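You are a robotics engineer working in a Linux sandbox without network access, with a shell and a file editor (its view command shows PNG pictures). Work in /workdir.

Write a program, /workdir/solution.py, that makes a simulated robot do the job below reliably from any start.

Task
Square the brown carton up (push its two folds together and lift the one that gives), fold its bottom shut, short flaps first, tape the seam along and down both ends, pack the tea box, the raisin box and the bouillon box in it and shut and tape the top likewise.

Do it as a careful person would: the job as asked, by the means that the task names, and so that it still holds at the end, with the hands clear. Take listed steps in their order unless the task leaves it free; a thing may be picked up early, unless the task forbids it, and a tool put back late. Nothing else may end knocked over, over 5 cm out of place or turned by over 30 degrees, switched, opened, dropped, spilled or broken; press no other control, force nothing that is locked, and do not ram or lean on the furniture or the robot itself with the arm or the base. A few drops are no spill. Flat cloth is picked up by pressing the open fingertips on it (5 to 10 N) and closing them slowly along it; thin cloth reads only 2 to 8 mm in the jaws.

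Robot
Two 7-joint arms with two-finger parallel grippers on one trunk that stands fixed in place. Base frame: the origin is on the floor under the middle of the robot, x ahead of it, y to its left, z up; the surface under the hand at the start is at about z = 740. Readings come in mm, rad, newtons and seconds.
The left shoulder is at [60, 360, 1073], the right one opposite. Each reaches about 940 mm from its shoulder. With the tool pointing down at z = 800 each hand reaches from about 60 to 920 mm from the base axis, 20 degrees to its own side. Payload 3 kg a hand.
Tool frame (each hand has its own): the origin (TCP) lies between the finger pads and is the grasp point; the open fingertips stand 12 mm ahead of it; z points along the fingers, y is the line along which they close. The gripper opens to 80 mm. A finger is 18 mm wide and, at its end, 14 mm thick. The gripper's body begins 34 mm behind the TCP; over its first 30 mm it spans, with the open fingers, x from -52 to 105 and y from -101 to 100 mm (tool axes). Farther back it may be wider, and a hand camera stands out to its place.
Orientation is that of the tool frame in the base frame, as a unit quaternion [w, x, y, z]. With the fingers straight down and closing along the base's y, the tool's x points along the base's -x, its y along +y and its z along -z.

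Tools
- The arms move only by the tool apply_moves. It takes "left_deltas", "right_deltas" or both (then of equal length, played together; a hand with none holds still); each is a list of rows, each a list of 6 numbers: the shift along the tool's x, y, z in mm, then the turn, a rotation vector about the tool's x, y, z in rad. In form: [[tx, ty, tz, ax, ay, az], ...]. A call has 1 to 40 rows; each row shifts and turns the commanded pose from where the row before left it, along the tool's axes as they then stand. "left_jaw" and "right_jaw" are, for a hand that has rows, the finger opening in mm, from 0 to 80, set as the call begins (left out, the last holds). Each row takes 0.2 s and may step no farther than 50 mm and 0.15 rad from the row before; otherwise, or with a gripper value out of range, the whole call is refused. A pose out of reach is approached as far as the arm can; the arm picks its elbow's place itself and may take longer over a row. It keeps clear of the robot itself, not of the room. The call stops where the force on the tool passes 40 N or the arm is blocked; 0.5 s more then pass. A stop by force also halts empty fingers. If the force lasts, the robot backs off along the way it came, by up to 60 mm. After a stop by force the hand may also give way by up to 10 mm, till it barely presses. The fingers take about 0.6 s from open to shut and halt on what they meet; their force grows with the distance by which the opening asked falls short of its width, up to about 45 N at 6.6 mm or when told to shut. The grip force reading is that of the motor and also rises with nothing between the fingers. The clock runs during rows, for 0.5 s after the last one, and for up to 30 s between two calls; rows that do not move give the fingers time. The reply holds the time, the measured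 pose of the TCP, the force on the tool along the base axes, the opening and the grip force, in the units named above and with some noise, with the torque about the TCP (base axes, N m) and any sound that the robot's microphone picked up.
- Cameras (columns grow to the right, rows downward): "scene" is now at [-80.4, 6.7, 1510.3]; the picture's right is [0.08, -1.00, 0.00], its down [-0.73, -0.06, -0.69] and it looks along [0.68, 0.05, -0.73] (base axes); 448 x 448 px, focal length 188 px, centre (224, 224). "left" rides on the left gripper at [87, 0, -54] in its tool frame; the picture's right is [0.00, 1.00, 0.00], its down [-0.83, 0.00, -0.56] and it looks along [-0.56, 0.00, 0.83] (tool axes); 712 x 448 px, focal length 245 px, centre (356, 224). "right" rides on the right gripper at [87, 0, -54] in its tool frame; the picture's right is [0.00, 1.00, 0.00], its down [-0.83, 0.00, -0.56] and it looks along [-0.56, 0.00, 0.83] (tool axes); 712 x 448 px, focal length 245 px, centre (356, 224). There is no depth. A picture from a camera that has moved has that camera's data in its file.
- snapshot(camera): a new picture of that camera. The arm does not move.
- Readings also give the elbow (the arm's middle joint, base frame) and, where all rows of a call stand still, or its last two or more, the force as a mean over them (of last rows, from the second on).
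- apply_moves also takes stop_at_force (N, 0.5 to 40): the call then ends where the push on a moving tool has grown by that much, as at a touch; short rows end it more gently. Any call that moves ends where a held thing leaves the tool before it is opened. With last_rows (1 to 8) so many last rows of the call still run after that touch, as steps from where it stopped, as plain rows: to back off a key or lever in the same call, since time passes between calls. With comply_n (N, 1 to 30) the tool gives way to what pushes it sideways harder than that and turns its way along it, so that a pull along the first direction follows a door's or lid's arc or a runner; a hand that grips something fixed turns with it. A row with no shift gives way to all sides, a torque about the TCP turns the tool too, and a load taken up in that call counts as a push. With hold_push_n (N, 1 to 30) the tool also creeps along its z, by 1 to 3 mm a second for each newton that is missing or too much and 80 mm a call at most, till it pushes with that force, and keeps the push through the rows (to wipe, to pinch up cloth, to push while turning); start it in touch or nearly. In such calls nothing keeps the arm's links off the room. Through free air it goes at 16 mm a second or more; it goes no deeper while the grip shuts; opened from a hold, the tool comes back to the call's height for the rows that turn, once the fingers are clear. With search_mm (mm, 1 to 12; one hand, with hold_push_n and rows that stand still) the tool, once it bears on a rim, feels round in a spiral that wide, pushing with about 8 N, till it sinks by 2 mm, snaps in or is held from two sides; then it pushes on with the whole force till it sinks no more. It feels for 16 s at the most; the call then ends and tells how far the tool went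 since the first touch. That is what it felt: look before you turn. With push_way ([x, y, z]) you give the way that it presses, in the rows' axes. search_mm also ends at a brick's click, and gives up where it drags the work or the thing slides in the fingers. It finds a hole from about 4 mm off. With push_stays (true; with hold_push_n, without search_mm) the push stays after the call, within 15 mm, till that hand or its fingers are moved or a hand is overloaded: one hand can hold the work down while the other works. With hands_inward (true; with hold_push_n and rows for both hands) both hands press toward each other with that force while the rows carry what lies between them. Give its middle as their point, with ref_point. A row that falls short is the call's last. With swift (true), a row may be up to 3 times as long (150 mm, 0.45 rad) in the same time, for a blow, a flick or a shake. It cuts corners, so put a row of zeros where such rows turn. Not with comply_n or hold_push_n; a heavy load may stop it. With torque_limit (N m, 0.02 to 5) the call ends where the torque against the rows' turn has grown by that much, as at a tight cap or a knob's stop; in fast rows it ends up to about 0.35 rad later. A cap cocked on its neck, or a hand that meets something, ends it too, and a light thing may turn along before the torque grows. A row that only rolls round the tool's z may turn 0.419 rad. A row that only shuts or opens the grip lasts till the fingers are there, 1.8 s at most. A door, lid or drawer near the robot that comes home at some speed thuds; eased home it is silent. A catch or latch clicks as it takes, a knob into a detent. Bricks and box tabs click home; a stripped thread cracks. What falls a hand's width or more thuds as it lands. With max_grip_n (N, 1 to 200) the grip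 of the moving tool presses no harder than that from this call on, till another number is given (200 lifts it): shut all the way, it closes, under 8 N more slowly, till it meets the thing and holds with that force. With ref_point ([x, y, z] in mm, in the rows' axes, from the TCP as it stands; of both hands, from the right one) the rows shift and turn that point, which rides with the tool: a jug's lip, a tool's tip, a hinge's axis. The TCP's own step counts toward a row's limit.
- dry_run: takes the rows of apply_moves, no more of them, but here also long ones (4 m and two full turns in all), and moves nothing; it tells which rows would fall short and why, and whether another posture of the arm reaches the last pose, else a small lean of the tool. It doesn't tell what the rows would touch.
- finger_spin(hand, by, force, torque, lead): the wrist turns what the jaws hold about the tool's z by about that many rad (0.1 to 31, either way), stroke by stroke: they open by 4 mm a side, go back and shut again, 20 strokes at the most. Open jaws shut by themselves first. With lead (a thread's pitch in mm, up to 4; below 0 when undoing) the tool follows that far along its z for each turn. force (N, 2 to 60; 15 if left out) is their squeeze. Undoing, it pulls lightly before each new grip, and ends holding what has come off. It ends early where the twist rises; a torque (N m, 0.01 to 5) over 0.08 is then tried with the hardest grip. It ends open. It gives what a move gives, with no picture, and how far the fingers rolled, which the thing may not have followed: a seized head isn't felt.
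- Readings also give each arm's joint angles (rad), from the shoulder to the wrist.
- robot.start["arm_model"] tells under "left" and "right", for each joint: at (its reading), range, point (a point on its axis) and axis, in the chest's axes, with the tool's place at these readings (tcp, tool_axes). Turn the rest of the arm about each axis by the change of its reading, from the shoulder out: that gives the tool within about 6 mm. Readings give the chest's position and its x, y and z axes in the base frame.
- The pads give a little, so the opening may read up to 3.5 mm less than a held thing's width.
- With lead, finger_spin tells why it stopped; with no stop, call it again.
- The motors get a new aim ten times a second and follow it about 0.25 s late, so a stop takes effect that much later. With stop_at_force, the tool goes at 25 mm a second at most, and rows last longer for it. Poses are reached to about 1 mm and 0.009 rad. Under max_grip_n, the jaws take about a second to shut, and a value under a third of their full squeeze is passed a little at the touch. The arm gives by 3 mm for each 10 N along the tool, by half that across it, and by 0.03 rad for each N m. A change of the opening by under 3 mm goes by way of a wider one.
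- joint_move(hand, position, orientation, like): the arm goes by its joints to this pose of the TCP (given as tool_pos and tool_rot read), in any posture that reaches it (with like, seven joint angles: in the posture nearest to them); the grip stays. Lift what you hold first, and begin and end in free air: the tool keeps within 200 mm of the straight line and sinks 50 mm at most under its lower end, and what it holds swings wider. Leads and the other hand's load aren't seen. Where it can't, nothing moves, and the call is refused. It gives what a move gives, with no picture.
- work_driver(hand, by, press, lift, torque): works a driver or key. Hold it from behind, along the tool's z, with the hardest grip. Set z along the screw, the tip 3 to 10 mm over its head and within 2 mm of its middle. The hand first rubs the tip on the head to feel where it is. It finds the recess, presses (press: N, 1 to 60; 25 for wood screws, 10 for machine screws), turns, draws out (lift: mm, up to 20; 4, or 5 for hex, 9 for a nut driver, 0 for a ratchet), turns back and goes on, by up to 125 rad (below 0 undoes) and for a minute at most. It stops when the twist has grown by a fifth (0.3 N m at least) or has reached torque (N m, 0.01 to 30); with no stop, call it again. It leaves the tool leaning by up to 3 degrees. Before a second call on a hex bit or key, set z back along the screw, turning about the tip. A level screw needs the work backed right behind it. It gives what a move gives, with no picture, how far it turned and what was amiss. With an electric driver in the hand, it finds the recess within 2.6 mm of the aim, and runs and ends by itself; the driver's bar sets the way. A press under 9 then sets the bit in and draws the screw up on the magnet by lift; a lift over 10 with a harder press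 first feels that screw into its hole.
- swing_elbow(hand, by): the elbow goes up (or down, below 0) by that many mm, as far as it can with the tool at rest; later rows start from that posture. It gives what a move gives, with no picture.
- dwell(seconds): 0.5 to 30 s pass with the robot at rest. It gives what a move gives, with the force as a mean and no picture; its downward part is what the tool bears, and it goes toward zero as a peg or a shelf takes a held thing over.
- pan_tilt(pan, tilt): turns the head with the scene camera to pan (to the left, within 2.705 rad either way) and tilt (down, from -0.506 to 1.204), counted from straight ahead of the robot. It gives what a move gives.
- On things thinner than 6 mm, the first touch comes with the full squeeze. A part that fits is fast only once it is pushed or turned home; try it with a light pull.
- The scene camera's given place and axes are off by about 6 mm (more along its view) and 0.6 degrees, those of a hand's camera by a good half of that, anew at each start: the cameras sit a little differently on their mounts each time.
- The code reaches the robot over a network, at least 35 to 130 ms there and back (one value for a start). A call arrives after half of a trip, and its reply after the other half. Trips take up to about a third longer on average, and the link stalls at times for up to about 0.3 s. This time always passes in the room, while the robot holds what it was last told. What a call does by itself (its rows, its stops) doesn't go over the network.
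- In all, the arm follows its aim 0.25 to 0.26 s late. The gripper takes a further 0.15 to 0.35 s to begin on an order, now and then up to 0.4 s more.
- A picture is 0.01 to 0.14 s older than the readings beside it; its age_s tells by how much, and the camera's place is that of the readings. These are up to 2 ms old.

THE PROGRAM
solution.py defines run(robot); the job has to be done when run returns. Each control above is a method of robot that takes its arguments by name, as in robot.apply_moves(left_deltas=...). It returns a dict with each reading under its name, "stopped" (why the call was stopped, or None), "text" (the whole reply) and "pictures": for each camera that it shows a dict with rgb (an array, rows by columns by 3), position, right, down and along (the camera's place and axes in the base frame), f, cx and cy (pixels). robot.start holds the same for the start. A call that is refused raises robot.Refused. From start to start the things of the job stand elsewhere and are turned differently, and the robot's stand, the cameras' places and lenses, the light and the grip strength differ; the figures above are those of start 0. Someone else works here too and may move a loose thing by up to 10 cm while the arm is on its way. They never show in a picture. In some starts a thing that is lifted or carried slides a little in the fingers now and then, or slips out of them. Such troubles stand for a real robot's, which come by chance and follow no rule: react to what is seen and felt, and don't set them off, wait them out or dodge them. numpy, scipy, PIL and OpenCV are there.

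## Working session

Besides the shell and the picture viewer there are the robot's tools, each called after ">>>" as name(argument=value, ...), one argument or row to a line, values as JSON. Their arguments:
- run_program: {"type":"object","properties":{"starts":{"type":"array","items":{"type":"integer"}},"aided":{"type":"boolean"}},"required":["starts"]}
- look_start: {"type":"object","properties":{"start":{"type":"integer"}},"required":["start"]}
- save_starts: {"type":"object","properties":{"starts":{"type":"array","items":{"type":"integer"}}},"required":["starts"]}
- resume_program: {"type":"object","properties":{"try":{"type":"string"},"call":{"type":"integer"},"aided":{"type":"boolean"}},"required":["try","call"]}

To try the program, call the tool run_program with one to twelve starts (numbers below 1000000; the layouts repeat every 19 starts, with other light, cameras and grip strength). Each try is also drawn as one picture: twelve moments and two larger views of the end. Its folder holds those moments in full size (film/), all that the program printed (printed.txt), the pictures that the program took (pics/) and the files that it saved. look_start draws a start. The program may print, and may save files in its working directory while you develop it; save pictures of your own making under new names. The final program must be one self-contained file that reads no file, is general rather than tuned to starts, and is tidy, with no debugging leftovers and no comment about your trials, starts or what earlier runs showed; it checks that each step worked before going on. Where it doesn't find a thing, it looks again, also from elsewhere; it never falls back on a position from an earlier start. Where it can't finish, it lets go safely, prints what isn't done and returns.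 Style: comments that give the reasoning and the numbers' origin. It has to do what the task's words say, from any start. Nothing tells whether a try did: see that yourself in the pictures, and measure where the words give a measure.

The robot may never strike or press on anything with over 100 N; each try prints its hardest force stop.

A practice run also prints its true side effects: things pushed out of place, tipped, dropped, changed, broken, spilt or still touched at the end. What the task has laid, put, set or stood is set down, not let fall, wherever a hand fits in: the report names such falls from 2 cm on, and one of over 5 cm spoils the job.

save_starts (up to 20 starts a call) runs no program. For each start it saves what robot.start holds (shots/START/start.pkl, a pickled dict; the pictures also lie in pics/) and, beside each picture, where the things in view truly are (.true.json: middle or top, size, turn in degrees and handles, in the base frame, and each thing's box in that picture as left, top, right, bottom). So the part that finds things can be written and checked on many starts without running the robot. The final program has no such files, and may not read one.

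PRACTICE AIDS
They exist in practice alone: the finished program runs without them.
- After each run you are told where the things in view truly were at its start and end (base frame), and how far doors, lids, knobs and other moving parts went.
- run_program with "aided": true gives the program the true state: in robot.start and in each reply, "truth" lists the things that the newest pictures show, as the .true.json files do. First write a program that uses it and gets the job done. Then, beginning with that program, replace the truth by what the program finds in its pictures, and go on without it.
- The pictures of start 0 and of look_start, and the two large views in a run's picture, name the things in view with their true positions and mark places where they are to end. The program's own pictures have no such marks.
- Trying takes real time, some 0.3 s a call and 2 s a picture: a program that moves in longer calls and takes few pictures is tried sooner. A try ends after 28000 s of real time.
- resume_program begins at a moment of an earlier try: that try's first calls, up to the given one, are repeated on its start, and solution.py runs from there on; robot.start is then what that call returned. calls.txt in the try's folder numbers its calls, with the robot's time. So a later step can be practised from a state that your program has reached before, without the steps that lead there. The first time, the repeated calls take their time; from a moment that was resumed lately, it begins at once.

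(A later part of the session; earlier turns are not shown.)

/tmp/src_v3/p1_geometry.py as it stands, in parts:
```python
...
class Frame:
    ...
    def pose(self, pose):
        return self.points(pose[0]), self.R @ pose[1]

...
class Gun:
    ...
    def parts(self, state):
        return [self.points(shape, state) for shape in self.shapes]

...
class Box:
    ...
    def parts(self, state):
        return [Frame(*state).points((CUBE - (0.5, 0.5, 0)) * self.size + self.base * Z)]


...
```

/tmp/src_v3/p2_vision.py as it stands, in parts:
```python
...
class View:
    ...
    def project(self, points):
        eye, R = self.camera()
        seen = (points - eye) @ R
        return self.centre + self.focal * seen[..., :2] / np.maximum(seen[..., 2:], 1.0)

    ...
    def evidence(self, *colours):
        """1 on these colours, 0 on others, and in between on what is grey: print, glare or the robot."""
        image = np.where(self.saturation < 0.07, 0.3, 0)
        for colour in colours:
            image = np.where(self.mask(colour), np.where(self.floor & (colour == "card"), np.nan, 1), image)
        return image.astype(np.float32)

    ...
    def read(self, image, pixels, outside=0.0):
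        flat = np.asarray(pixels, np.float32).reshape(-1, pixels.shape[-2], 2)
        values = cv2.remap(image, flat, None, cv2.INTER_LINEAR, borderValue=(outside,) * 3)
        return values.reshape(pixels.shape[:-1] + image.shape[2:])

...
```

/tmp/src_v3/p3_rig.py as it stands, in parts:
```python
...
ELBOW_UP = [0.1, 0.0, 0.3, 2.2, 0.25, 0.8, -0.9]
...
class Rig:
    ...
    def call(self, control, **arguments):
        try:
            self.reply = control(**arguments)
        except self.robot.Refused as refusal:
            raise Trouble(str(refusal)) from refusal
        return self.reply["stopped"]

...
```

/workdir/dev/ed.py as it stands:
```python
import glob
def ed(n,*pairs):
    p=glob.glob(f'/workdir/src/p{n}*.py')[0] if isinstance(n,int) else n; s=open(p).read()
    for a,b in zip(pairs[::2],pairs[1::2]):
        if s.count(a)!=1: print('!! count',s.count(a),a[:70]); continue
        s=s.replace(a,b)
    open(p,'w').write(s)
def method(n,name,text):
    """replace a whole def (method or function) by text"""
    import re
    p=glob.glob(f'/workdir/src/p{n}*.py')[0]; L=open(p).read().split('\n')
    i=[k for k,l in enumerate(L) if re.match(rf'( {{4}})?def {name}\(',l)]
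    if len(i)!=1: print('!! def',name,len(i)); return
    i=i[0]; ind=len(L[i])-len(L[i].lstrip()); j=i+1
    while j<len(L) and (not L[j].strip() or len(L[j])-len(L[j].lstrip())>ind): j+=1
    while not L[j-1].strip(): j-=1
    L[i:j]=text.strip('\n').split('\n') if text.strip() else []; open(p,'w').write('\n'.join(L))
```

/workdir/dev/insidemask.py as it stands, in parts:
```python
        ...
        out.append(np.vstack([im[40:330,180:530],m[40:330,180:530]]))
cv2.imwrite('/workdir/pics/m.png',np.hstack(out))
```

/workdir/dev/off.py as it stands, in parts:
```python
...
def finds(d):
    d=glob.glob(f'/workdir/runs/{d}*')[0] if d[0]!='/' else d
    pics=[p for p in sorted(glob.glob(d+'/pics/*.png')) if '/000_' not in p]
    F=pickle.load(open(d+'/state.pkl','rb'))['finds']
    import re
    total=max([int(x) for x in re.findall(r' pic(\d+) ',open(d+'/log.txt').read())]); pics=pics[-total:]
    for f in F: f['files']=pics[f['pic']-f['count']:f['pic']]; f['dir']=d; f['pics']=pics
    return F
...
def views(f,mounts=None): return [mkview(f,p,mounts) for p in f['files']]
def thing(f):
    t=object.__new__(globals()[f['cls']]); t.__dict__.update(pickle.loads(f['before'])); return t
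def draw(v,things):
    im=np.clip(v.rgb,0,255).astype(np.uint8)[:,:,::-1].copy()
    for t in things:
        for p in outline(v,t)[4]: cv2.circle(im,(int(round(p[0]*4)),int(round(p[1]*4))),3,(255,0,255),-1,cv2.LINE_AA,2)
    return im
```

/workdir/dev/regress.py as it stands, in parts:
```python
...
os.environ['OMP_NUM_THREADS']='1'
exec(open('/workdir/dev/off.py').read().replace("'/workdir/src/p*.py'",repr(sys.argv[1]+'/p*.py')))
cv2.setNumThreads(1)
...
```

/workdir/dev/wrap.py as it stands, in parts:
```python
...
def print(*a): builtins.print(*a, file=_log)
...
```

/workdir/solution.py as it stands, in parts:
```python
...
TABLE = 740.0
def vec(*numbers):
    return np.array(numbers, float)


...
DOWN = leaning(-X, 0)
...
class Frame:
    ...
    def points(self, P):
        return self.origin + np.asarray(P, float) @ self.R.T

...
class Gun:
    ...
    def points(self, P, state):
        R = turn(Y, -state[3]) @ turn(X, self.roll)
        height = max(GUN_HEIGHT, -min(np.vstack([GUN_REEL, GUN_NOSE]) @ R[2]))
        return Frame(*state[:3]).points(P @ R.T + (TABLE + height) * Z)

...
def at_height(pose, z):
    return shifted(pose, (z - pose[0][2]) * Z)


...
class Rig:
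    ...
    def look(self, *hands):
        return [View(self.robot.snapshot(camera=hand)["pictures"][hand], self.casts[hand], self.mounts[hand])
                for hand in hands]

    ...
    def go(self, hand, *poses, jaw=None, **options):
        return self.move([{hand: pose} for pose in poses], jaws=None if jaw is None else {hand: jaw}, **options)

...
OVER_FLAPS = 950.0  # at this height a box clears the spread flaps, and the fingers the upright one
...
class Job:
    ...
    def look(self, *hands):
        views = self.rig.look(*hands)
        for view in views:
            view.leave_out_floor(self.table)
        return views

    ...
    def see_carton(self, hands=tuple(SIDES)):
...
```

```bash
cd /workdir && cat > /tmp/e.py <<'E'
import sys; sys.path.insert(0,'/workdir/dev')
from ed import *
method(3,'unwind','''
    def unwind(self, hand):
        """The arm picks its elbow's place itself, and in time lets it wander inward, into the other's way."""
        for _ in range(3):
            if abs(self.reply[hand + "_joint angles"][2] - ELBOW_UP[2]) < 0.5:
                return
            # Where the arm finds no way, nothing has moved, and the work can go on as it stands.
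            with contextlib.suppress(Trouble):
                self.call(self.robot.joint_move, hand=hand, position=self.reply[hand + "_tool_pos"],
                          orientation=self.reply[hand + "_tool_rot"], like=ELBOW_UP)
                self.aim[hand] = self.pose(hand)
''')
E
python3 /tmp/e.py; cat > /tmp/a.py <<'E'
exec(open('/workdir/dev/off.py').read())
rows=[]
for d,n in (('104_start328',33),('104_start328',36),('070_start85',22)):
    f=[f for f in finds(d) if f['n']==n][0]; v=views(f)[-1]; t=thing(f)
    c=v.project(np.vstack(t.parts(t.state))).mean(axis=0).astype(int)
    x0=int(np.clip(c[0]-110,0,712-220)); y0=int(np.clip(c[1]-110,0,448-220))
    cut=lambda a:a[y0:y0+220,x0:x0+220]
    im=draw(v,[t])
    ev=(np.nan_to_num(v.evidence(*t.colours))*255).astype(np.uint8)
    hsv=np.dstack([(v.hue%360)/2,np.clip(v.saturation*800,0,255),np.full(v.shape,255)]).astype(np.uint8)
    rows.append(np.hstack([cut(im),cv2.cvtColor(cut(ev),cv2.COLOR_GRAY2BGR),cut(cv2.cvtColor(hsv,cv2.COLOR_HSV2BGR))]))
    print(d,v.cast,f['casts'])
    for dx in range(-50,51,12):
        x=c[0]+dx; y=c[1]+25
        if n!=36: print('   ',dx,v.rgb[y-2:y+3,x-2:x+3].mean(axis=(0,1)),round(float(v.hue[y,x]%360)),round(float(v.saturation[y,x]),2))
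cv2.imwrite('/workdir/pics/m.png',np.vstack(rows))
E
python3 /tmp/a.py
```

```text
104_start328 [-0.09 -0.15] {'left': array([-0.09, -0.11], dtype=float32), 'right': array([-0.14, -0.12], dtype=float32)}
    -50 [138.47 149.2  140.45] 234 0.08
    -38 [126.68 135.96 128.82] 233 0.07
    -26 [235.95 214.8  169.05] 297 0.26
    -14 [228.72 210.25 173.87] 299 0.22
    -2 [245.62 224.02 175.93] 295 0.27
    10 [229.76 210.73 173.95] 300 0.21
    22 [235.26 214.39 171.91] 296 0.25
    34 [115.86 123.14 112.55] 247 0.1
    46 [135.61 145.79 135.19] 239 0.09
104_start328 [-0.09 -0.11] {'left': array([-0.09, -0.11], dtype=float32), 'right': array([-0.14, -0.12], dtype=float32)}Traceback (most recent call last):
  File "/tmp/a.py", line 5, in <module>
    c=v.project(np.vstack(t.parts(t.state))).mean(axis=0).astype(int)
                          ~~~~~~~^^^^^^^^^
  File "<string>", line 198, in parts
AttributeError: 'Box' object has no attribute 'base'
```

View /workdir/pics/m.png

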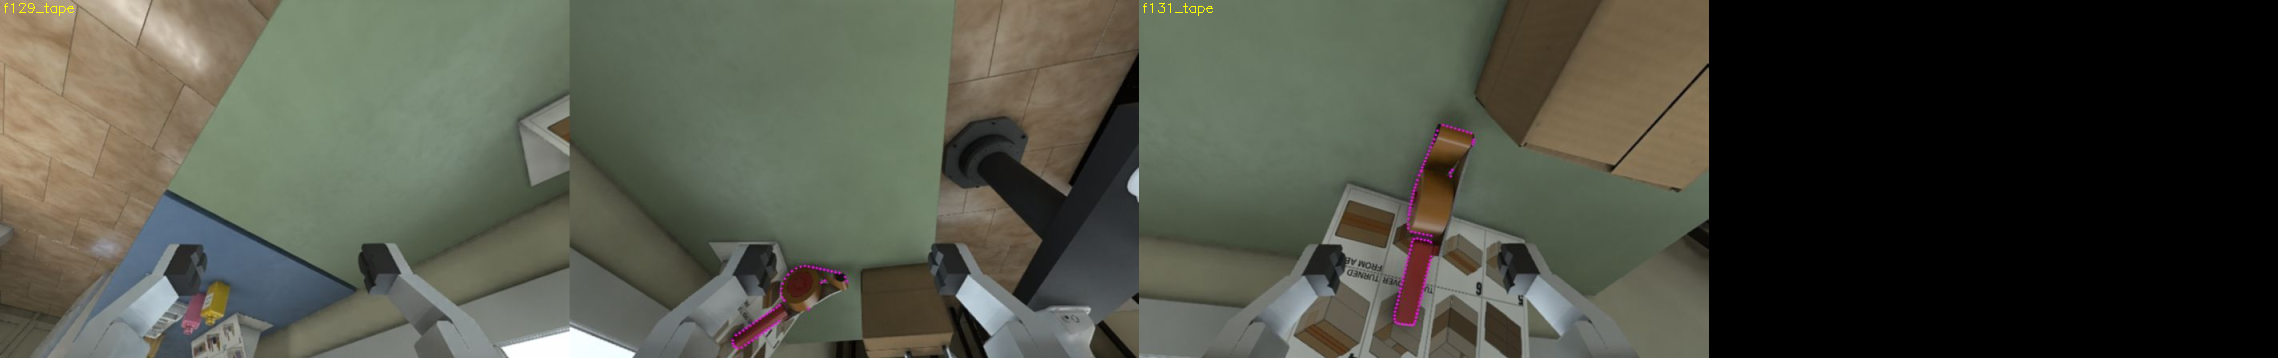

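```bash
cd /workdir && for b in tea raisin bouillon; do grep "AREA $b" runs/0[7-9]*/log.txt runs/1*/log.txt | awk '{print $4, $1}' | sort -n | awk '{a[NR]=$0} END{print NR": "; for(i=1;i<=5;i++) print "  "a[i]; print "  median "a[int(NR/2)]; print "  max "a[NR]}'; done
```

```text
92: 
  2128 runs/080_start84/log.txt:AREA
  2512 runs/080_start84/log.txt:AREA
  2544 runs/080_start84/log.txt:AREA
  2788 runs/080_start84/log.txt:AREA
  2852 runs/084_start84/log.txt:AREA
  median 6044 runs/102_start308/log.txt:AREA
  max 7471.461 runs/070_start82/log.txt:AREA
94: 
  3948 runs/102_start304/log.txt:AREA
  4112 runs/090_start108/log.txt:AREA
  4120 runs/090_start107/log.txt:AREA
  4164 runs/102_start310/log.txt:AREA
  4164 runs/104_start327/log.txt:AREA
  median 4492 runs/104_start330/log.txt:AREA
  max 4908 runs/086_start84/log.txt:AREA
110: 
  2764 runs/103_start322/log.txt:AREA
  2808 runs/103_start323/log.txt:AREA
  2868 runs/102_start300/log.txt:AREA
  2944 runs/104_start334/log.txt:AREA
  2992 runs/102_start303/log.txt:AREA
  median 3584 runs/081_start84/log.txt:AREA
  max 7442.1367 runs/070_start75/log.txt:AREA
```

```bash
cd /workdir && cat > /tmp/e.py <<'E'
import sys; sys.path.insert(0,'/workdir/dev')
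from ed import *
method(4,'look_inside','''
    def look_inside(self, box):
        """The box's y and yaw in the carton; None unless its colour covers a third of its smaller face there."""
        self.rig.go("left", at_height(self.rig.aim["left"], OVER_FLAPS))
        self.see_carton(["left"])
        frame = self.carton.frame(90)
        floor = np.array([(x, y, TABLE + 40) for x in range(-74, 75, 2) for y in range(-104, 105, 2)])
        for aside in (0, 80):       # glare may pale the box from one place
            self.rig.go("left", frame.pose((vec(45, aside, 1000), DOWN)), jaw=80)
            view, = self.look("left")
            mask = view.mask(box.colours[0] + " inside").astype(np.float32)
            blot = floor[view.read(mask, view.project(frame.points(floor))) > 0.5]
            if 4 * len(blot) > box.size[0] * box.size.min() / 3:
                break
        else:
            return None
        (xx, xy), (_, yy) = np.cov(blot[:, :2].T)
        return blot[:, 1].mean(), math.degrees(math.atan2(2 * xy, xx - yy)) / 2
''')
E
python3 /tmp/e.py; python3 dev/build.py final; awk 'length>120' solution.py | wc -l; wc -l solution.py; python3 -m pyflakes solution.py 2>&1 | head; grep -n "open(\|pickle\|truth\|print(" solution.py; diff /tmp/final_v1.py solution.py | grep -c '^[<>]'; cp solution.py /tmp/final_v2.py
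```

```text
0
1632 solution.py
python3.13: No module named pyflakes
721:def footprint(thing, frame=None):
833:            print("Cut short:", trouble)
920:            print("Something slipped out of the", hand, "hand.")
973:        now, carton = box.frame(), footprint(self.carton)
978:            x, y = footprint(box, end).T
979:            gaps = [x.min() - self.table.front, self.table.left - y.max(), gap(footprint(box, end), carton) - berth,
997:        return (footprint(box)[:, 1].min() > self.spot.origin[1] + WORK_ROOM - 6
1543:        print(f"The {box.name} stays in the carton as it fell.")
1589:                print(f"Trying again to {name}: {trouble}")
1625:            print(f"Could not {name}: {trouble}")
1626:            print("Not done:", "; ".join(name for name, _ in steps[number:]))
1630:                print("Could not clear the hands:", hindrance)
1632:    print("The carton is packed and taped.")
68
```

>>> run_program(
  starts=[400,401,402,403,404,405,406,407,408,409],
)

```text
start 400: the program ran to its end; ended at 686 s after 316 calls; force stops 0; side effects: none; picture: runs/105_start400/film.png
truly, at the start (base frame, mm): brown carton middle [773.0, -269.0, 742.0], turned -111.0 degrees; tea box middle [723.0, 14.0, 760.0], turned 32.0 degrees; brown carton inside top [731.0, -253.0, 818.0], turned -111.0 degrees; raisin box middle [832.0, -16.0, 755.0], turned -99.0 degrees; bouillon box middle [746.0, 189.0, 756.0], turned 85.0 degrees; brown carton back bottom flap middle [635.0, -376.0, 751.0], turned to 0.0 degrees (shut 90.0, open 0.0); brown carton right bottom flap middle [628.0, -405.0, 744.0], turned to -0.0 degrees (shut 90.0, open 0.0); brown carton back wall middle [718.0, -409.0, 751.0], turned to 178.0 degrees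 (shut 90.0, open 0.0); brown carton front bottom flap middle [690.0, -237.0, 742.0], turned to 0.0 degrees (shut 90.0, open 0.0); brown carton left bottom flap middle [705.0, -210.0, 748.0], turned to 0.0 degrees (shut 90.0, open 0.0); brown carton back top flap middle [801.0, -441.0, 751.0], turned to 0.0 degrees (shut 90.0, open 0.0); brown carton left wall middle [784.0, -241.0, 748.0], turned to 2.0 degrees (shut 90.0, open 0.0); brown carton front top flap middle [856.0, -302.0, 742.0], turned to 0.0 degrees (shut 90.0, open 0.0); brown carton left top flap middle [863.0, -272.0, 748.0], turned to 0.0 degrees (shut 90.0, open 0.0)
truly, at the end (base frame, mm): brown carton middle [670.0, 51.0, 792.0], turned 0.0 degrees; brown carton front top flap middle [670.0, 13.0, 843.0], turned to 90.3 degrees (shut 90.0, open 0.0); brown carton back top flap middle [676.0, -65.0, 843.0], turned to 90.1 degrees (shut 90.0, open 0.0); brown carton left top flap middle [604.0, -25.0, 839.0], turned to 90.0 degrees (shut 90.0, open 0.0); brown carton back wall middle [676.0, -103.0, 792.0], turned to 92.6 degrees (shut 90.0, open 0.0); brown carton right top flap middle [742.0, -27.0, 839.0], turned to 90.0 degrees (shut 90.0, open 0.0); brown carton left wall middle [566.0, -26.0, 792.0], turned to 87.4 degrees (shut 90.0, open 0.0); brown carton right wall middle [780.0, -26.0, 792.0], turned to 87.4 degrees (shut 90.0, open 0.0)
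truly, parts that move: brown carton back bottom flap turns from 90 (shut) to 0 (open) degrees: 0 at the start, -0.6 to 90.3 on the way, 90 at the end; brown carton right bottom flap turns from 90 (shut) to 0 (open) degrees: -0 at the start, -0 to 113.6 on the way, 89.7 at the end; brown carton back wall turns from 90 (shut) to 0 (open) degrees: 178 at the start, 46.2 to 178 on the way, 92.6 at the end; brown carton front bottom flap turns from 90 (shut) to 0 (open) degrees: 0 at the start, -1 to 90.3 on the way, 90 at the end; brown carton left bottom flap turns from 90 (shut) to 0 (open) degrees: 0 at the start, 0 to 110.7 on the way, 89.7 at the end; brown carton back top flap turns from 90 (shut) to 0 (open) degrees: 0 at the start, -0.9 to 90.3 on the way, 90.1 at the end; brown carton left wall turns from 90 (shut) to 0 (open) degrees: 2 at the start, 2 to 133.8 on the way, 87.4 at the end; brown carton front top flap turns from 90 (shut) to 0 (open) degrees: 0 at the start, -125.4 to 90.3 on the way, 90.3 at the end
The carton is packed and taped.

start 401: the program ran to its end; ended at 641 s after 303 calls; force stops 0; side effects: none; picture: runs/105_start401/film.png
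truly, at the start (base frame, mm): brown carton middle [651.0, -151.0, 742.0], turned -89.0 degrees; tea box middle [619.0, 147.0, 760.0], turned -176.0 degrees; brown carton inside top [606.0, -152.0, 818.0], turned -89.0 degrees; raisin box middle [745.0, 49.0, 755.0], turned 168.0 degrees; bouillon box middle [765.0, 165.0, 756.0], turned -156.0 degrees; brown carton back bottom flap middle [566.0, -303.0, 751.0], turned to 0.0 degrees (shut 90.0, open 0.0); brown carton front bottom flap middle [562.0, -153.0, 742.0], turned to 0.0 degrees (shut 90.0, open 0.0); brown carton left bottom flap middle [565.0, -123.0, 748.0], turned to 0.0 degrees (shut 90.0, open 0.0); brown carton back wall middle [655.0, -301.0, 751.0], turned to 178.0 degrees (shut 90.0, open 0.0); brown carton left wall middle [650.0, -121.0, 748.0], turned to 2.0 degrees (shut 90.0, open 0.0); brown carton back top flap middle [744.0, -298.0, 751.0], turned to 0.0 degrees (shut 90.0, open 0.0); brown carton front top flap middle [740.0, -149.0, 742.0], turned to 0.0 degrees (shut 90.0, open 0.0); brown carton left top flap middle [735.0, -119.0, 748.0], turned to 0.0 degrees (shut 90.0, open 0.0)
truly, at the end (base frame, mm): brown carton middle [641.0, 50.0, 792.0], turned 1.0 degrees; brown carton front top flap middle [641.0, 12.0, 843.0], turned to 90.3 degrees (shut 90.0, open 0.0); brown carton back top flap middle [649.0, -65.0, 843.0], turned to 90.1 degrees (shut 90.0, open 0.0); brown carton left top flap middle [576.0, -26.0, 839.0], turned to 90.0 degrees (shut 90.0, open 0.0); brown carton back wall middle [649.0, -104.0, 792.0], turned to 92.6 degrees (shut 90.0, open 0.0); brown carton right top flap middle [714.0, -28.0, 839.0], turned to 90.0 degrees (shut 90.0, open 0.0);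 brown carton left wall middle [538.0, -28.0, 792.0], turned to 87.4 degrees (shut 90.0, open 0.0); brown carton right wall middle [752.0, -26.0, 792.0], turned to 87.4 degrees (shut 90.0, open 0.0)
truly, parts that move: brown carton back bottom flap turns from 90 (shut) to 0 (open) degrees: 0 at the start, -0.7 to 90.3 on the way, 90 at the end; brown carton front bottom flap turns from 90 (shut) to 0 (open) degrees: 0 at the start, -0.7 to 90.3 on the way, 90 at the end; brown carton left bottom flap turns from 90 (shut) to 0 (open) degrees: 0 at the start, 0 to 113.5 on the way, 89.7 at the end; brown carton back wall turns from 90 (shut) to 0 (open) degrees: 178 at the start, 46.4 to 178 on the way, 92.6 at the end; brown carton left wall turns from 90 (shut) to 0 (open) degrees: 2 at the start, 2 to 133.6 on the way, 87.4 at the end; brown carton back top flap turns from 90 (shut) to 0 (open) degrees: 0 at the start, -0.9 to 90.3 on the way, 90.1 at the end; brown carton front top flap turns from 90 (shut) to 0 (open) degrees: 0 at the start, -129 to 90.3 on the way, 90.3 at the end; brown carton left top flap turns from 90 (shut) to 0 (open) degrees: 0 at the start, -116.8 to 115 on the way, 90 at the end
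The carton is packed and taped.

start 402: the program ran to its end; ended at 672 s after 306 calls; force stops 0; side effects: none; picture: runs/105_start402/film.png
truly, at the start (base frame, mm): brown carton middle [690.0, -118.0, 742.0], turned -78.0 degrees; tea box middle [630.0, 177.0, 760.0], turned 78.0 degrees; brown carton inside top [646.0, -127.0, 818.0], turned -78.0 degrees; raisin box middle [734.0, 76.0, 755.0], turned 23.0 degrees; bouillon box middle [729.0, 185.0, 756.0], turned -151.0 degrees; brown carton back bottom flap middle [634.0, -283.0, 751.0], turned to 0.0 degrees (shut 90.0, open 0.0); brown carton front bottom flap middle [603.0, -136.0, 742.0], turned to 0.0 degrees (shut 90.0, open 0.0); brown carton left bottom flap middle [601.0, -106.0, 748.0], turned to 0.0 degrees (shut 90.0, open 0.0); brown carton back wall middle [721.0, -265.0, 751.0], turned to 178.0 degrees (shut 90.0, open 0.0); brown carton left wall middle [684.0, -89.0, 748.0], turned to 2.0 degrees (shut 90.0, open 0.0); brown carton left top flap middle [767.0, -71.0, 748.0], turned to 0.0 degrees (shut 90.0, open 0.0); brown carton back top flap middle [808.0, -246.0, 751.0], turned to 0.0 degrees (shut 90.0, open 0.0); brown carton front top flap middle [777.0, -100.0, 742.0], turned to 0.0 degrees (shut 90.0, open 0.0)
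truly, at the end (base frame, mm): brown carton middle [639.0, 51.0, 792.0], turned 1.0 degrees; brown carton front top flap middle [640.0, 13.0, 843.0], turned to 90.3 degrees (shut 90.0, open 0.0); brown carton back top flap middle [647.0, -64.0, 843.0], turned to 90.1 degrees (shut 90.0, open 0.0); brown carton left top flap middle [575.0, -25.0, 839.0], turned to 90.0 degrees (shut 90.0, open 0.0); brown carton back wall middle [648.0, -103.0, 792.0], turned to 92.6 degrees (shut 90.0, open 0.0); brown carton right top flap middle [712.0, -27.0, 839.0], turned to 90.0 degrees (shut 90.0, open 0.0); brown carton left wall middle [537.0, -27.0, 792.0], turned to 87.4 degrees (shut 90.0, open 0.0); brown carton right wall middle [750.0, -25.0, 792.0], turned to 87.4 degrees (shut 90.0, open 0.0)
truly, parts that move: brown carton back bottom flap turns from 90 (shut) to 0 (open) degrees: 0 at the start, -0.7 to 90.3 on the way, 90 at the end; brown carton front bottom flap turns from 90 (shut) to 0 (open) degrees: 0 at the start, -0.8 to 90.3 on the way, 90 at the end; brown carton left bottom flap turns from 90 (shut) to 0 (open) degrees: 0 at the start, 0 to 112.9 on the way, 89.7 at the end; brown carton back wall turns from 90 (shut) to 0 (open) degrees: 178 at the start, 46 to 178 on the way, 92.6 at the end; brown carton left wall turns from 90 (shut) to 0 (open) degrees: 2 at the start, 2 to 134 on the way, 87.4 at the end; brown carton left top flap turns from 90 (shut) to 0 (open) degrees: 0 at the start, -117.2 to 115.3 on the way, 90 at the end; brown carton back top flap turns from 90 (shut) to 0 (open) degrees: 0 at the start, -0.9 to 90.3 on the way, 90.1 at the end; brown carton front top flap turns from 90 (shut) to 0 (open) degrees: 0 at the start, -126.5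 to 90.3 on the way, 90.3 at the end
The carton is packed and taped.

start 403: the program ran to its end; ended at 818 s after 385 calls; force stops 0; side effects: none; picture: runs/105_start403/film.png
truly, at the start (base frame, mm): brown carton middle [748.0, -197.0, 742.0], turned -114.0 degrees; tea box middle [828.0, 200.0, 760.0], turned 73.0 degrees; brown carton inside top [707.0, -179.0, 818.0], turned -114.0 degrees; raisin box middle [820.0, 20.0, 755.0], turned 123.0 degrees; bouillon box middle [609.0, 25.0, 756.0], turned 47.0 degrees; brown carton back bottom flap middle [607.0, -299.0, 751.0], turned to 0.0 degrees (shut 90.0, open 0.0); brown carton right bottom flap middle [599.0, -328.0, 744.0], turned to -0.0 degrees (shut 90.0, open 0.0); brown carton back wall middle [688.0, -334.0, 751.0], turned to 178.0 degrees (shut 90.0, open 0.0); brown carton front bottom flap middle [667.0, -161.0, 742.0], turned to 0.0 degrees (shut 90.0, open 0.0); brown carton left bottom flap middle [682.0, -135.0, 748.0], turned to 0.0 degrees (shut 90.0, open 0.0); brown carton left wall middle [760.0, -169.0, 748.0], turned to 2.0 degrees (shut 90.0, open 0.0); brown carton back top flap middle [770.0, -369.0, 751.0], turned to 0.0 degrees (shut 90.0, open 0.0); brown carton front top flap middle [830.0, -232.0, 742.0], turned to 0.0 degrees (shut 90.0, open 0.0); brown carton left top flap middle [838.0, -203.0, 748.0], turned to 0.0 degrees (shut 90.0, open 0.0)
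truly, at the end (base frame, mm): brown carton middle [641.0, 49.0, 792.0], turned 1.0 degrees; brown carton front top flap middle [641.0, 11.0, 843.0], turned to 90.3 degrees (shut 90.0, open 0.0); brown carton back top flap middle [649.0, -66.0, 843.0], turned to 90.1 degrees (shut 90.0, open 0.0); brown carton left top flap middle [576.0, -27.0, 839.0], turned to 90.0 degrees (shut 90.0, open 0.0); brown carton back wall middle [649.0, -104.0, 792.0], turned to 92.6 degrees (shut 90.0, open 0.0); brown carton right top flap middle [714.0, -29.0, 839.0], turned to 90.0 degrees (shut 90.0, open 0.0); brown carton left wall middle [538.0, -29.0, 792.0], turned to 87.4 degrees (shut 90.0, open 0.0); brown carton right wall middle [752.0, -27.0, 792.0], turned to 87.4 degrees (shut 90.0, open 0.0)
truly, parts that move: brown carton back bottom flap turns from 90 (shut) to 0 (open) degrees: 0 at the start, -0.8 to 90.3 on the way, 90 at the end; brown carton right bottom flap turns from 90 (shut) to 0 (open) degrees: -0 at the start, -0 to 115.5 on the way, 89.7 at the end; brown carton back wall turns from 90 (shut) to 0 (open) degrees: 178 at the start, 48.8 to 178 on the way, 92.6 at the end; brown carton front bottom flap turns from 90 (shut) to 0 (open) degrees: 0 at the start, -0.9 to 90.3 on the way, 90 at the end; brown carton left bottom flap turns from 90 (shut) to 0 (open) degrees: 0 at the start, 0 to 113.8 on the way, 89.7 at the end; brown carton left wall turns from 90 (shut) to 0 (open) degrees: 2 at the start, 2 to 131.2 on the way, 87.4 at the end; brown carton back top flap turns from 90 (shut) to 0 (open) degrees: 0 at the start, -0.8 to 90.3 on the way, 90.1 at the end; brown carton front top flap turns from 90 (shut) to 0 (open) degrees: 0 at the start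, -127 to 90.3 on the way, 90.3 at the end
Something slipped out of the left hand.
Something slipped out of the left hand.
Something slipped out of the right hand.
Something slipped out of the right hand.
The carton is packed and taped.

start 404: the program ran to its end; ended at 710 s after 332 calls; force stops 0; side effects: none; picture: runs/105_start404/film.png
truly, at the start (base frame, mm): brown carton middle [720.0, -195.0, 742.0], turned -90.0 degrees; tea box middle [591.0, 68.0, 760.0], turned 70.0 degrees; brown carton inside top [675.0, -195.0, 818.0], turned -90.0 degrees; raisin box middle [767.0, 200.0, 755.0], turned 56.0 degrees; bouillon box middle [791.0, 104.0, 756.0], turned 174.0 degrees; brown carton left bottom flap middle [635.0, -165.0, 748.0], turned to 0.0 degrees (shut 90.0, open 0.0); brown carton front bottom flap middle [631.0, -195.0, 742.0], turned to 0.0 degrees (shut 90.0, open 0.0); brown carton back bottom flap middle [631.0, -345.0, 751.0], turned to 0.0 degrees (shut 90.0, open 0.0); brown carton left wall middle [720.0, -165.0, 748.0], turned to 2.0 degrees (shut 90.0, open 0.0); brown carton back wall middle [720.0, -345.0, 751.0], turned to 178.0 degrees (shut 90.0, open 0.0); brown carton left top flap middle [805.0, -165.0, 748.0], turned to 0.0 degrees (shut 90.0, open 0.0); brown carton front top flap middle [809.0, -195.0, 742.0], turned to 0.0 degrees (shut 90.0, open 0.0); brown carton back top flap middle [809.0, -345.0, 751.0], turned to 0.0 degrees (shut 90.0, open 0.0)
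truly, at the end (base frame, mm): brown carton middle [640.0, 48.0, 792.0], turned 0.0 degrees; brown carton front top flap middle [641.0, 10.0, 843.0], turned to 90.3 degrees (shut 90.0, open 0.0); brown carton back top flap middle [648.0, -67.0, 843.0], turned to 90.1 degrees (shut 90.0, open 0.0); brown carton left top flap middle [576.0, -27.0, 839.0], turned to 90.0 degrees (shut 90.0, open 0.0); brown carton back wall middle [648.0, -105.0, 792.0], turned to 92.6 degrees (shut 90.0, open 0.0); brown carton right top flap middle [713.0, -29.0, 839.0], turned to 90.0 degrees (shut 90.0, open 0.0); brown carton left wall middle [538.0, -29.0, 792.0], turned to 87.4 degrees (shut 90.0, open 0.0); brown carton right wall middle [751.0, -27.0, 792.0], turned to 87.4 degrees (shut 90.0, open 0.0)
truly, parts that move: brown carton left bottom flap turns from 90 (shut) to 0 (open) degrees: 0 at the start, 0 to 113.8 on the way, 89.7 at the end; brown carton front bottom flap turns from 90 (shut) to 0 (open) degrees: 0 at the start, -0.7 to 90.3 on the way, 90 at the end; brown carton back bottom flap turns from 90 (shut) to 0 (open) degrees: 0 at the start, -0.6 to 90.3 on the way, 90 at the end; brown carton left wall turns from 90 (shut) to 0 (open) degrees: 2 at the start, 2 to 133.7 on the way, 87.4 at the end; brown carton back wall turns from 90 (shut) to 0 (open) degrees: 178 at the start, 46.3 to 178 on the way, 92.6 at the end; brown carton left top flap turns from 90 (shut) to 0 (open) degrees: 0 at the start, -118.9 to 113.6 on the way, 90 at the end; brown carton front top flap turns from 90 (shut) to 0 (open) degrees: 0 at the start, -125.8 to 90.3 on the way, 90.3 at the end; brown carton back top flap turns from 90 (shut) to 0 (open) degrees: 0 at the start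, -0.7 to 90.3 on the way, 90.1 at the end
The carton is packed and taped.

start 405: the program ran to its end; ended at 708 s after 338 calls; force stops 0; side effects: none; picture: runs/105_start405/film.png
truly, at the start (base frame, mm): brown carton middle [665.0, -10.0, 742.0], turned -94.0 degrees; tea box middle [907.0, 113.0, 760.0], turned -10.0 degrees; brown carton inside top [620.0, -6.0, 818.0], turned -94.0 degrees; raisin box middle [873.0, 258.0, 755.0], turned 142.0 degrees; bouillon box middle [665.0, 231.0, 756.0], turned 61.0 degrees; brown carton back wall middle [653.0, -159.0, 751.0], turned to 178.0 degrees (shut 90.0, open 0.0); brown carton back top flap middle [742.0, -166.0, 751.0], turned to 0.0 degrees (shut 90.0, open 0.0); brown carton back bottom flap middle [565.0, -152.0, 751.0], turned to 0.0 degrees (shut 90.0, open 0.0); brown carton left wall middle [667.0, 20.0, 748.0], turned to 2.0 degrees (shut 90.0, open 0.0); brown carton front top flap middle [753.0, -17.0, 742.0], turned to 0.0 degrees (shut 90.0, open 0.0); brown carton front bottom flap middle [576.0, -3.0, 742.0], turned to 0.0 degrees (shut 90.0, open 0.0); brown carton left top flap middle [752.0, 14.0, 748.0], turned to 0.0 degrees (shut 90.0, open 0.0); brown carton left bottom flap middle [582.0, 27.0, 748.0], turned to 0.0 degrees (shut 90.0, open 0.0); red tape gun middle [775.0, -449.0, 769.0], turned 34.0 degrees
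truly, at the end (base frame, mm): brown carton middle [641.0, 50.0, 792.0], turned 1.0 degrees; brown carton front top flap middle [641.0, 12.0, 843.0], turned to 90.3 degrees (shut 90.0, open 0.0); brown carton back top flap middle [649.0, -65.0, 843.0], turned to 90.2 degrees (shut 90.0, open 0.0); brown carton left top flap middle [576.0, -26.0, 839.0], turned to 90.0 degrees (shut 90.0, open 0.0); brown carton back wall middle [649.0, -103.0, 792.0], turned to 92.6 degrees (shut 90.0, open 0.0); brown carton right top flap middle [714.0, -27.0, 839.0], turned to 90.0 degrees (shut 90.0, open 0.0); brown carton left wall middle [538.0, -28.0, 792.0], turned to 87.4 degrees (shut 90.0, open 0.0); brown carton right wall middle [752.0, -26.0, 792.0], turned to 87.4 degrees (shut 90.0, open 0.0); red tape gun middle [780.0, -447.0, 769.0], turned 33.0 degrees
truly, parts that move: brown carton back wall turns from 90 (shut) to 0 (open) degrees: 178 at the start, 47.1 to 178 on the way, 92.6 at the end; brown carton back top flap turns from 90 (shut) to 0 (open) degrees: 0 at the start, -0.8 to 90.3 on the way, 90.2 at the end; brown carton back bottom flap turns from 90 (shut) to 0 (open) degrees: 0 at the start, -0.4 to 90.3 on the way, 90 at the end; brown carton left wall turns from 90 (shut) to 0 (open) degrees: 2 at the start, 2 to 132.9 on the way, 87.4 at the end; brown carton front top flap turns from 90 (shut) to 0 (open) degrees: 0 at the start, -124.7 to 90.3 on the way, 90.3 at the end; brown carton front bottom flap turns from 90 (shut) to 0 (open) degrees: 0 at the start, -0.5 to 90.3 on the way, 90 at the end; brown carton left top flap turns from 90 (shut) to 0 (open) degrees: 0 at the start, -116.8 to 113.8 on the way, 90 at the end; brown carton left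 bottom flap turns from 90 (shut) to 0 (open) degrees: 0 at the start, 0 to 115.6 on the way, 89.7 at the end
Something slipped out of the left hand.
Something slipped out of the right hand.
The carton is packed and taped.

start 406: the program ran to its end; ended at 688 s after 324 calls; force stops 0; side effects: none; picture: runs/105_start406/film.png
truly, at the start (base frame, mm): tea box middle [632.0, 131.0, 760.0], turned 120.0 degrees; brown carton inside top [794.0, -224.0, 818.0], turned -159.0 degrees; raisin box middle [727.0, -18.0, 755.0], turned 151.0 degrees; bouillon box middle [773.0, 170.0, 756.0], turned 154.0 degrees; brown carton right bottom flap middle [611.0, -252.0, 744.0], turned to -0.0 degrees (shut 90.0, open 0.0); brown carton back bottom flap middle [638.0, -237.0, 751.0], turned to 0.0 degrees (shut 90.0, open 0.0); brown carton right wall middle [642.0, -331.0, 744.0], turned to 2.0 degrees (shut 90.0, open 0.0); brown carton back wall middle [670.0, -320.0, 751.0], turned to 178.0 degrees (shut 90.0, open 0.0); brown carton right top flap middle [673.0, -410.0, 744.0], turned to -0.0 degrees (shut 90.0, open 0.0); brown carton back top flap middle [703.0, -403.0, 751.0], turned to 0.0 degrees (shut 90.0, open 0.0); brown carton front bottom flap middle [778.0, -183.0, 742.0], turned to 0.0 degrees (shut 90.0, open 0.0); brown carton left bottom flap middle [807.0, -176.0, 748.0], turned to 0.0 degrees (shut 90.0, open 0.0)
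truly, at the end (base frame, mm): brown carton middle [639.0, 49.0, 792.0], turned 0.0 degrees; brown carton front top flap middle [639.0, 11.0, 843.0], turned to 90.3 degrees (shut 90.0, open 0.0); brown carton back top flap middle [646.0, -66.0, 843.0], turned to 90.1 degrees (shut 90.0, open 0.0); brown carton left top flap middle [574.0, -26.0, 839.0], turned to 90.0 degrees (shut 90.0, open 0.0); brown carton back wall middle [646.0, -104.0, 792.0], turned to 92.6 degrees (shut 90.0, open 0.0); brown carton right top flap middle [711.0, -29.0, 839.0], turned to 90.0 degrees (shut 90.0, open 0.0); brown carton left wall middle [536.0, -28.0, 792.0], turned to 87.4 degrees (shut 90.0, open 0.0); brown carton right wall middle [749.0, -27.0, 792.0], turned to 87.4 degrees (shut 90.0, open 0.0)
truly, parts that move: brown carton right bottom flap turns from 90 (shut) to 0 (open) degrees: -0 at the start, -0 to 112.7 on the way, 89.7 at the end; brown carton back bottom flap turns from 90 (shut) to 0 (open) degrees: 0 at the start, -1.1 to 90.3 on the way, 90 at the end; brown carton right wall turns from 90 (shut) to 0 (open) degrees: 2 at the start, 2 to 134 on the way, 87.4 at the end; brown carton back wall turns from 90 (shut) to 0 (open) degrees: 178 at the start, 46 to 178 on the way, 92.6 at the end; brown carton right top flap turns from 90 (shut) to 0 (open) degrees: -0 at the start, -115.6 to 112.7 on the way, 90 at the end; brown carton back top flap turns from 90 (shut) to 0 (open) degrees: 0 at the start, -0.7 to 90.3 on the way, 90.1 at the end; brown carton front bottom flap turns from 90 (shut) to 0 (open) degrees: 0 at the start, -0.9 to 90.3 on the way, 90 at the end; brown carton left bottom flap turns from 90 (shut) to 0 (open) degrees: 0 at the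 start, 0 to 115.2 on the way, 89.7 at the end
The carton is packed and taped.

start 407: the program ran to its end; ended at 711 s after 322 calls; force stops 0; side effects: none; picture: runs/105_start407/film.png
truly, at the start (base frame, mm): brown carton middle [646.0, -267.0, 742.0], turned -66.0 degrees; tea box middle [647.0, 83.0, 760.0], turned 167.0 degrees; brown carton inside top [605.0, -285.0, 818.0], turned -66.0 degrees; raisin box middle [622.0, -84.0, 755.0], turned -161.0 degrees; bouillon box middle [772.0, 46.0, 756.0], turned 171.0 degrees; brown carton back bottom flap middle [624.0, -440.0, 751.0], turned to 0.0 degrees (shut 90.0, open 0.0); brown carton front bottom flap middle [564.0, -302.0, 742.0], turned to 0.0 degrees (shut 90.0, open 0.0); brown carton left bottom flap middle [556.0, -273.0, 748.0], turned to 0.0 degrees (shut 90.0, open 0.0); brown carton back wall middle [706.0, -404.0, 751.0], turned to 178.0 degrees (shut 90.0, open 0.0); brown carton left wall middle [633.0, -239.0, 748.0], turned to 2.0 degrees (shut 90.0, open 0.0); brown carton back top flap middle [787.0, -368.0, 751.0], turned to 0.0 degrees (shut 90.0, open 0.0); brown carton left top flap middle [711.0, -205.0, 748.0], turned to 0.0 degrees (shut 90.0, open 0.0); brown carton front top flap middle [727.0, -231.0, 742.0], turned to 0.0 degrees (shut 90.0, open 0.0)
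truly, at the end (base frame, mm): brown carton middle [641.0, 50.0, 792.0], turned 1.0 degrees; brown carton front top flap middle [641.0, 12.0, 843.0], turned to 90.3 degrees (shut 90.0, open 0.0); brown carton back top flap middle [648.0, -65.0, 843.0], turned to 90.1 degrees (shut 90.0, open 0.0); brown carton left top flap middle [576.0, -25.0, 839.0], turned to 90.0 degrees (shut 90.0, open 0.0); brown carton back wall middle [649.0, -103.0, 792.0], turned to 92.6 degrees (shut 90.0, open 0.0); brown carton right top flap middle [713.0, -27.0, 839.0], turned to 90.0 degrees (shut 90.0, open 0.0); brown carton left wall middle [538.0, -27.0, 792.0], turned to 87.4 degrees (shut 90.0, open 0.0); brown carton right wall middle [751.0, -25.0, 792.0], turned to 87.4 degrees (shut 90.0, open 0.0); leaflet middle [977.0, -199.0, 873.0], turned -81.0 degrees
truly, parts that move: brown carton back bottom flap turns from 90 (shut) to 0 (open) degrees: 0 at the start, -1 to 90.3 on the way, 90 at the end; brown carton front bottom flap turns from 90 (shut) to 0 (open) degrees: 0 at the start, -0.9 to 90.3 on the way, 90 at the end; brown carton left bottom flap turns from 90 (shut) to 0 (open) degrees: 0 at the start, 0 to 115.4 on the way, 89.7 at the end; brown carton back wall turns from 90 (shut) to 0 (open) degrees: 178 at the start, 49 to 178 on the way, 92.6 at the end; brown carton left wall turns from 90 (shut) to 0 (open) degrees: 2 at the start, 2 to 131 on the way, 87.4 at the end; brown carton back top flap turns from 90 (shut) to 0 (open) degrees: 0 at the start, -0.5 to 90.3 on the way, 90.1 at the end; brown carton left top flap turns from 90 (shut) to 0 (open) degrees: 0 at the start, -118.2 to 113.6 on the way, 90 at the end; brown carton front top flap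 turns from 90 (shut) to 0 (open) degrees: 0 at the start, -126.9 to 90.3 on the way, 90.3 at the end
Something slipped out of the left hand.
The carton is packed and taped.

start 408: the program ran to its end; ended at 738 s after 348 calls; force stops 1, the hardest at 40 N; side effects: none; picture: runs/105_start408/film.png
truly, at the start (base frame, mm): tea box middle [590.0, -45.0, 760.0], turned -165.0 degrees; brown carton inside top [797.0, -231.0, 818.0], turned -172.0 degrees; raisin box middle [793.0, -64.0, 755.0], turned -75.0 degrees; bouillon box middle [754.0, 132.0, 756.0], turned 164.0 degrees; brown carton right wall middle [625.0, -301.0, 744.0], turned to 2.0 degrees (shut 90.0, open 0.0); brown carton right top flap middle [637.0, -385.0, 744.0], turned to -0.0 degrees (shut 90.0, open 0.0); brown carton back wall middle [655.0, -296.0, 751.0], turned to 178.0 degrees (shut 90.0, open 0.0); brown carton back top flap middle [668.0, -384.0, 751.0], turned to 0.0 degrees (shut 90.0, open 0.0); brown carton right bottom flap middle [613.0, -217.0, 744.0], turned to -0.0 degrees (shut 90.0, open 0.0); brown carton back bottom flap middle [642.0, -209.0, 751.0], turned to 0.0 degrees (shut 90.0, open 0.0)
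truly, at the end (base frame, mm): brown carton middle [641.0, 50.0, 792.0], turned 0.0 degrees; brown carton front top flap middle [641.0, 12.0, 843.0], turned to 90.3 degrees (shut 90.0, open 0.0); brown carton back top flap middle [648.0, -65.0, 843.0], turned to 90.1 degrees (shut 90.0, open 0.0); brown carton left top flap middle [576.0, -25.0, 839.0], turned to 90.0 degrees (shut 90.0, open 0.0); brown carton back wall middle [648.0, -103.0, 792.0], turned to 92.5 degrees (shut 90.0, open 0.0); brown carton right top flap middle [713.0, -28.0, 839.0], turned to 90.0 degrees (shut 90.0, open 0.0); brown carton left wall middle [537.0, -27.0, 792.0], turned to 87.5 degrees (shut 90.0, open 0.0); brown carton right wall middle [751.0, -26.0, 792.0], turned to 87.5 degrees (shut 90.0, open 0.0)
truly, parts that move: brown carton right wall turns from 90 (shut) to 0 (open) degrees: 2 at the start, 2 to 133.7 on the way, 87.5 at the end; brown carton right top flap turns from 90 (shut) to 0 (open) degrees: -0 at the start, -118.2 to 113.8 on the way, 90 at the end; brown carton back wall turns from 90 (shut) to 0 (open) degrees: 178 at the start, 46.3 to 178 on the way, 92.5 at the end; brown carton back top flap turns from 90 (shut) to 0 (open) degrees: 0 at the start, -1 to 90.3 on the way, 90.1 at the end; brown carton right bottom flap turns from 90 (shut) to 0 (open) degrees: -0 at the start, -0 to 111.8 on the way, 89.7 at the end; brown carton back bottom flap turns from 90 (shut) to 0 (open) degrees: 0 at the start, -0.7 to 90.3 on the way, 90 at the end; brown carton front top flap turns from 90 (shut) to 0 (open) degrees: 0 at the start, -127.3 to 90.3 on the way, 90.3 at the end; brown carton left wall turns from 90 (shut) to 0 (open) degrees: 2 at the start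, 2 to 133.7 on the way, 87.5 at the end
Trying again to make room: stopped in row 3 (left hand): the force on the tool passed its limit at 40 N (the readings are from after the stop); the commanded pose is now the measured one
The carton is packed and taped.

start 409: the program ran to its end; ended at 680 s after 323 calls; force stops 0; side effects: none; picture: runs/105_start409/film.png
truly, at the start (base frame, mm): brown carton middle [689.0, -179.0, 742.0], turned -83.0 degrees; tea box middle [648.0, 133.0, 760.0], turned 91.0 degrees; brown carton inside top [645.0, -185.0, 818.0], turned -83.0 degrees; raisin box middle [791.0, 62.0, 755.0], turned -11.0 degrees; bouillon box middle [601.0, 7.0, 756.0], turned -8.0 degrees; brown carton back bottom flap middle [619.0, -339.0, 751.0], turned to 0.0 degrees (shut 90.0, open 0.0); brown carton front bottom flap middle [601.0, -190.0, 742.0], turned to 0.0 degrees (shut 90.0, open 0.0); brown carton left bottom flap middle [601.0, -160.0, 748.0], turned to 0.0 degrees (shut 90.0, open 0.0); brown carton back wall middle [707.0, -328.0, 751.0], turned to 178.0 degrees (shut 90.0, open 0.0); brown carton left wall middle [685.0, -149.0, 748.0], turned to 2.0 degrees (shut 90.0, open 0.0); brown carton back top flap middle [795.0, -318.0, 751.0], turned to 0.0 degrees (shut 90.0, open 0.0); brown carton left top flap middle [770.0, -139.0, 748.0], turned to 0.0 degrees (shut 90.0, open 0.0); brown carton front top flap middle [777.0, -169.0, 742.0], turned to 0.0 degrees (shut 90.0, open 0.0)
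truly, at the end (base frame, mm): brown carton middle [642.0, 50.0, 792.0], turned 0.0 degrees; brown carton front top flap middle [642.0, 11.0, 843.0], turned to 90.3 degrees (shut 90.0, open 0.0); brown carton back top flap middle [649.0, -66.0, 843.0], turned to 90.2 degrees (shut 90.0, open 0.0); brown carton left top flap middle [577.0, -26.0, 839.0], turned to 90.0 degrees (shut 90.0, open 0.0); brown carton back wall middle [649.0, -104.0, 792.0], turned to 92.6 degrees (shut 90.0, open 0.0); brown carton right top flap middle [714.0, -28.0, 839.0], turned to 90.0 degrees (shut 90.0, open 0.0); brown carton left wall middle [539.0, -28.0, 792.0], turned to 87.4 degrees (shut 90.0, open 0.0); brown carton right wall middle [753.0, -27.0, 792.0], turned to 87.4 degrees (shut 90.0, open 0.0)
truly, parts that move: brown carton back bottom flap turns from 90 (shut) to 0 (open) degrees: 0 at the start, -0.9 to 90.3 on the way, 90 at the end; brown carton front bottom flap turns from 90 (shut) to 0 (open) degrees: 0 at the start, -1.4 to 90.3 on the way, 90 at the end; brown carton left bottom flap turns from 90 (shut) to 0 (open) degrees: 0 at the start, 0 to 114.1 on the way, 89.7 at the end; brown carton back wall turns from 90 (shut) to 0 (open) degrees: 178 at the start, 45.6 to 178 on the way, 92.6 at the end; brown carton left wall turns from 90 (shut) to 0 (open) degrees: 2 at the start, 2 to 134.4 on the way, 87.4 at the end; brown carton back top flap turns from 90 (shut) to 0 (open) degrees: 0 at the start, -0.8 to 90.3 on the way, 90.2 at the end; brown carton left top flap turns from 90 (shut) to 0 (open) degrees: 0 at the start, -118.7 to 114.5 on the way, 90 at the end; brown carton front top flap turns from 90 (shut) to 0 (open) degrees: 0 at the start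, -125.9 to 90.3 on the way, 90.3 at the end
The carton is packed and taped.
```

```bash
cd /workdir; python3 dev/verify.py v runs/105_start40[0-9]; grep -n -i "force" runs/105_start408/calls.txt | grep -v stop_at_force | head -3 | cut -c1-300; sed -n 10,48p runs/105_start408/calls.txt | cut -c1-170
```

```text
10 19.0 s apply_moves
11 19.1 s snapshot
12 20.8 s apply_moves
13 23.2 s apply_moves
14 25.1 s apply_moves
15 26.3 s apply_moves
16 29.9 s apply_moves
17 32.5 s apply_moves
18 33.7 s apply_moves
19 34.9 s apply_moves
20 35.0 s snapshot
21 38.6 s apply_moves
22 38.7 s snapshot
23 40.6 s apply_moves
24 43.3 s apply_moves
25 45.0 s apply_moves
26 46.2 s apply_moves
27 49.3 s apply_moves
28 51.9 s apply_moves
29 52.9 s apply_moves
30 54.2 s apply_moves
31 54.3 s snapshot
32 56.8 s apply_moves
33 56.9 s snapshot
34 58.5 s apply_moves
35 60.2 s apply_moves
36 63.7 s apply_moves
37 65.6 s apply_moves
38 70.0 s apply_moves
39 72.0 s apply_moves
40 74.1 s joint_move
41 74.2 s snapshot
42 74.3 s snapshot
43 76.1 s apply_moves
44 76.2 s snapshot
45 78.3 s apply_moves
46 80.0 s apply_moves
47 83.7 s apply_moves
48 86.5 s apply_moves
```

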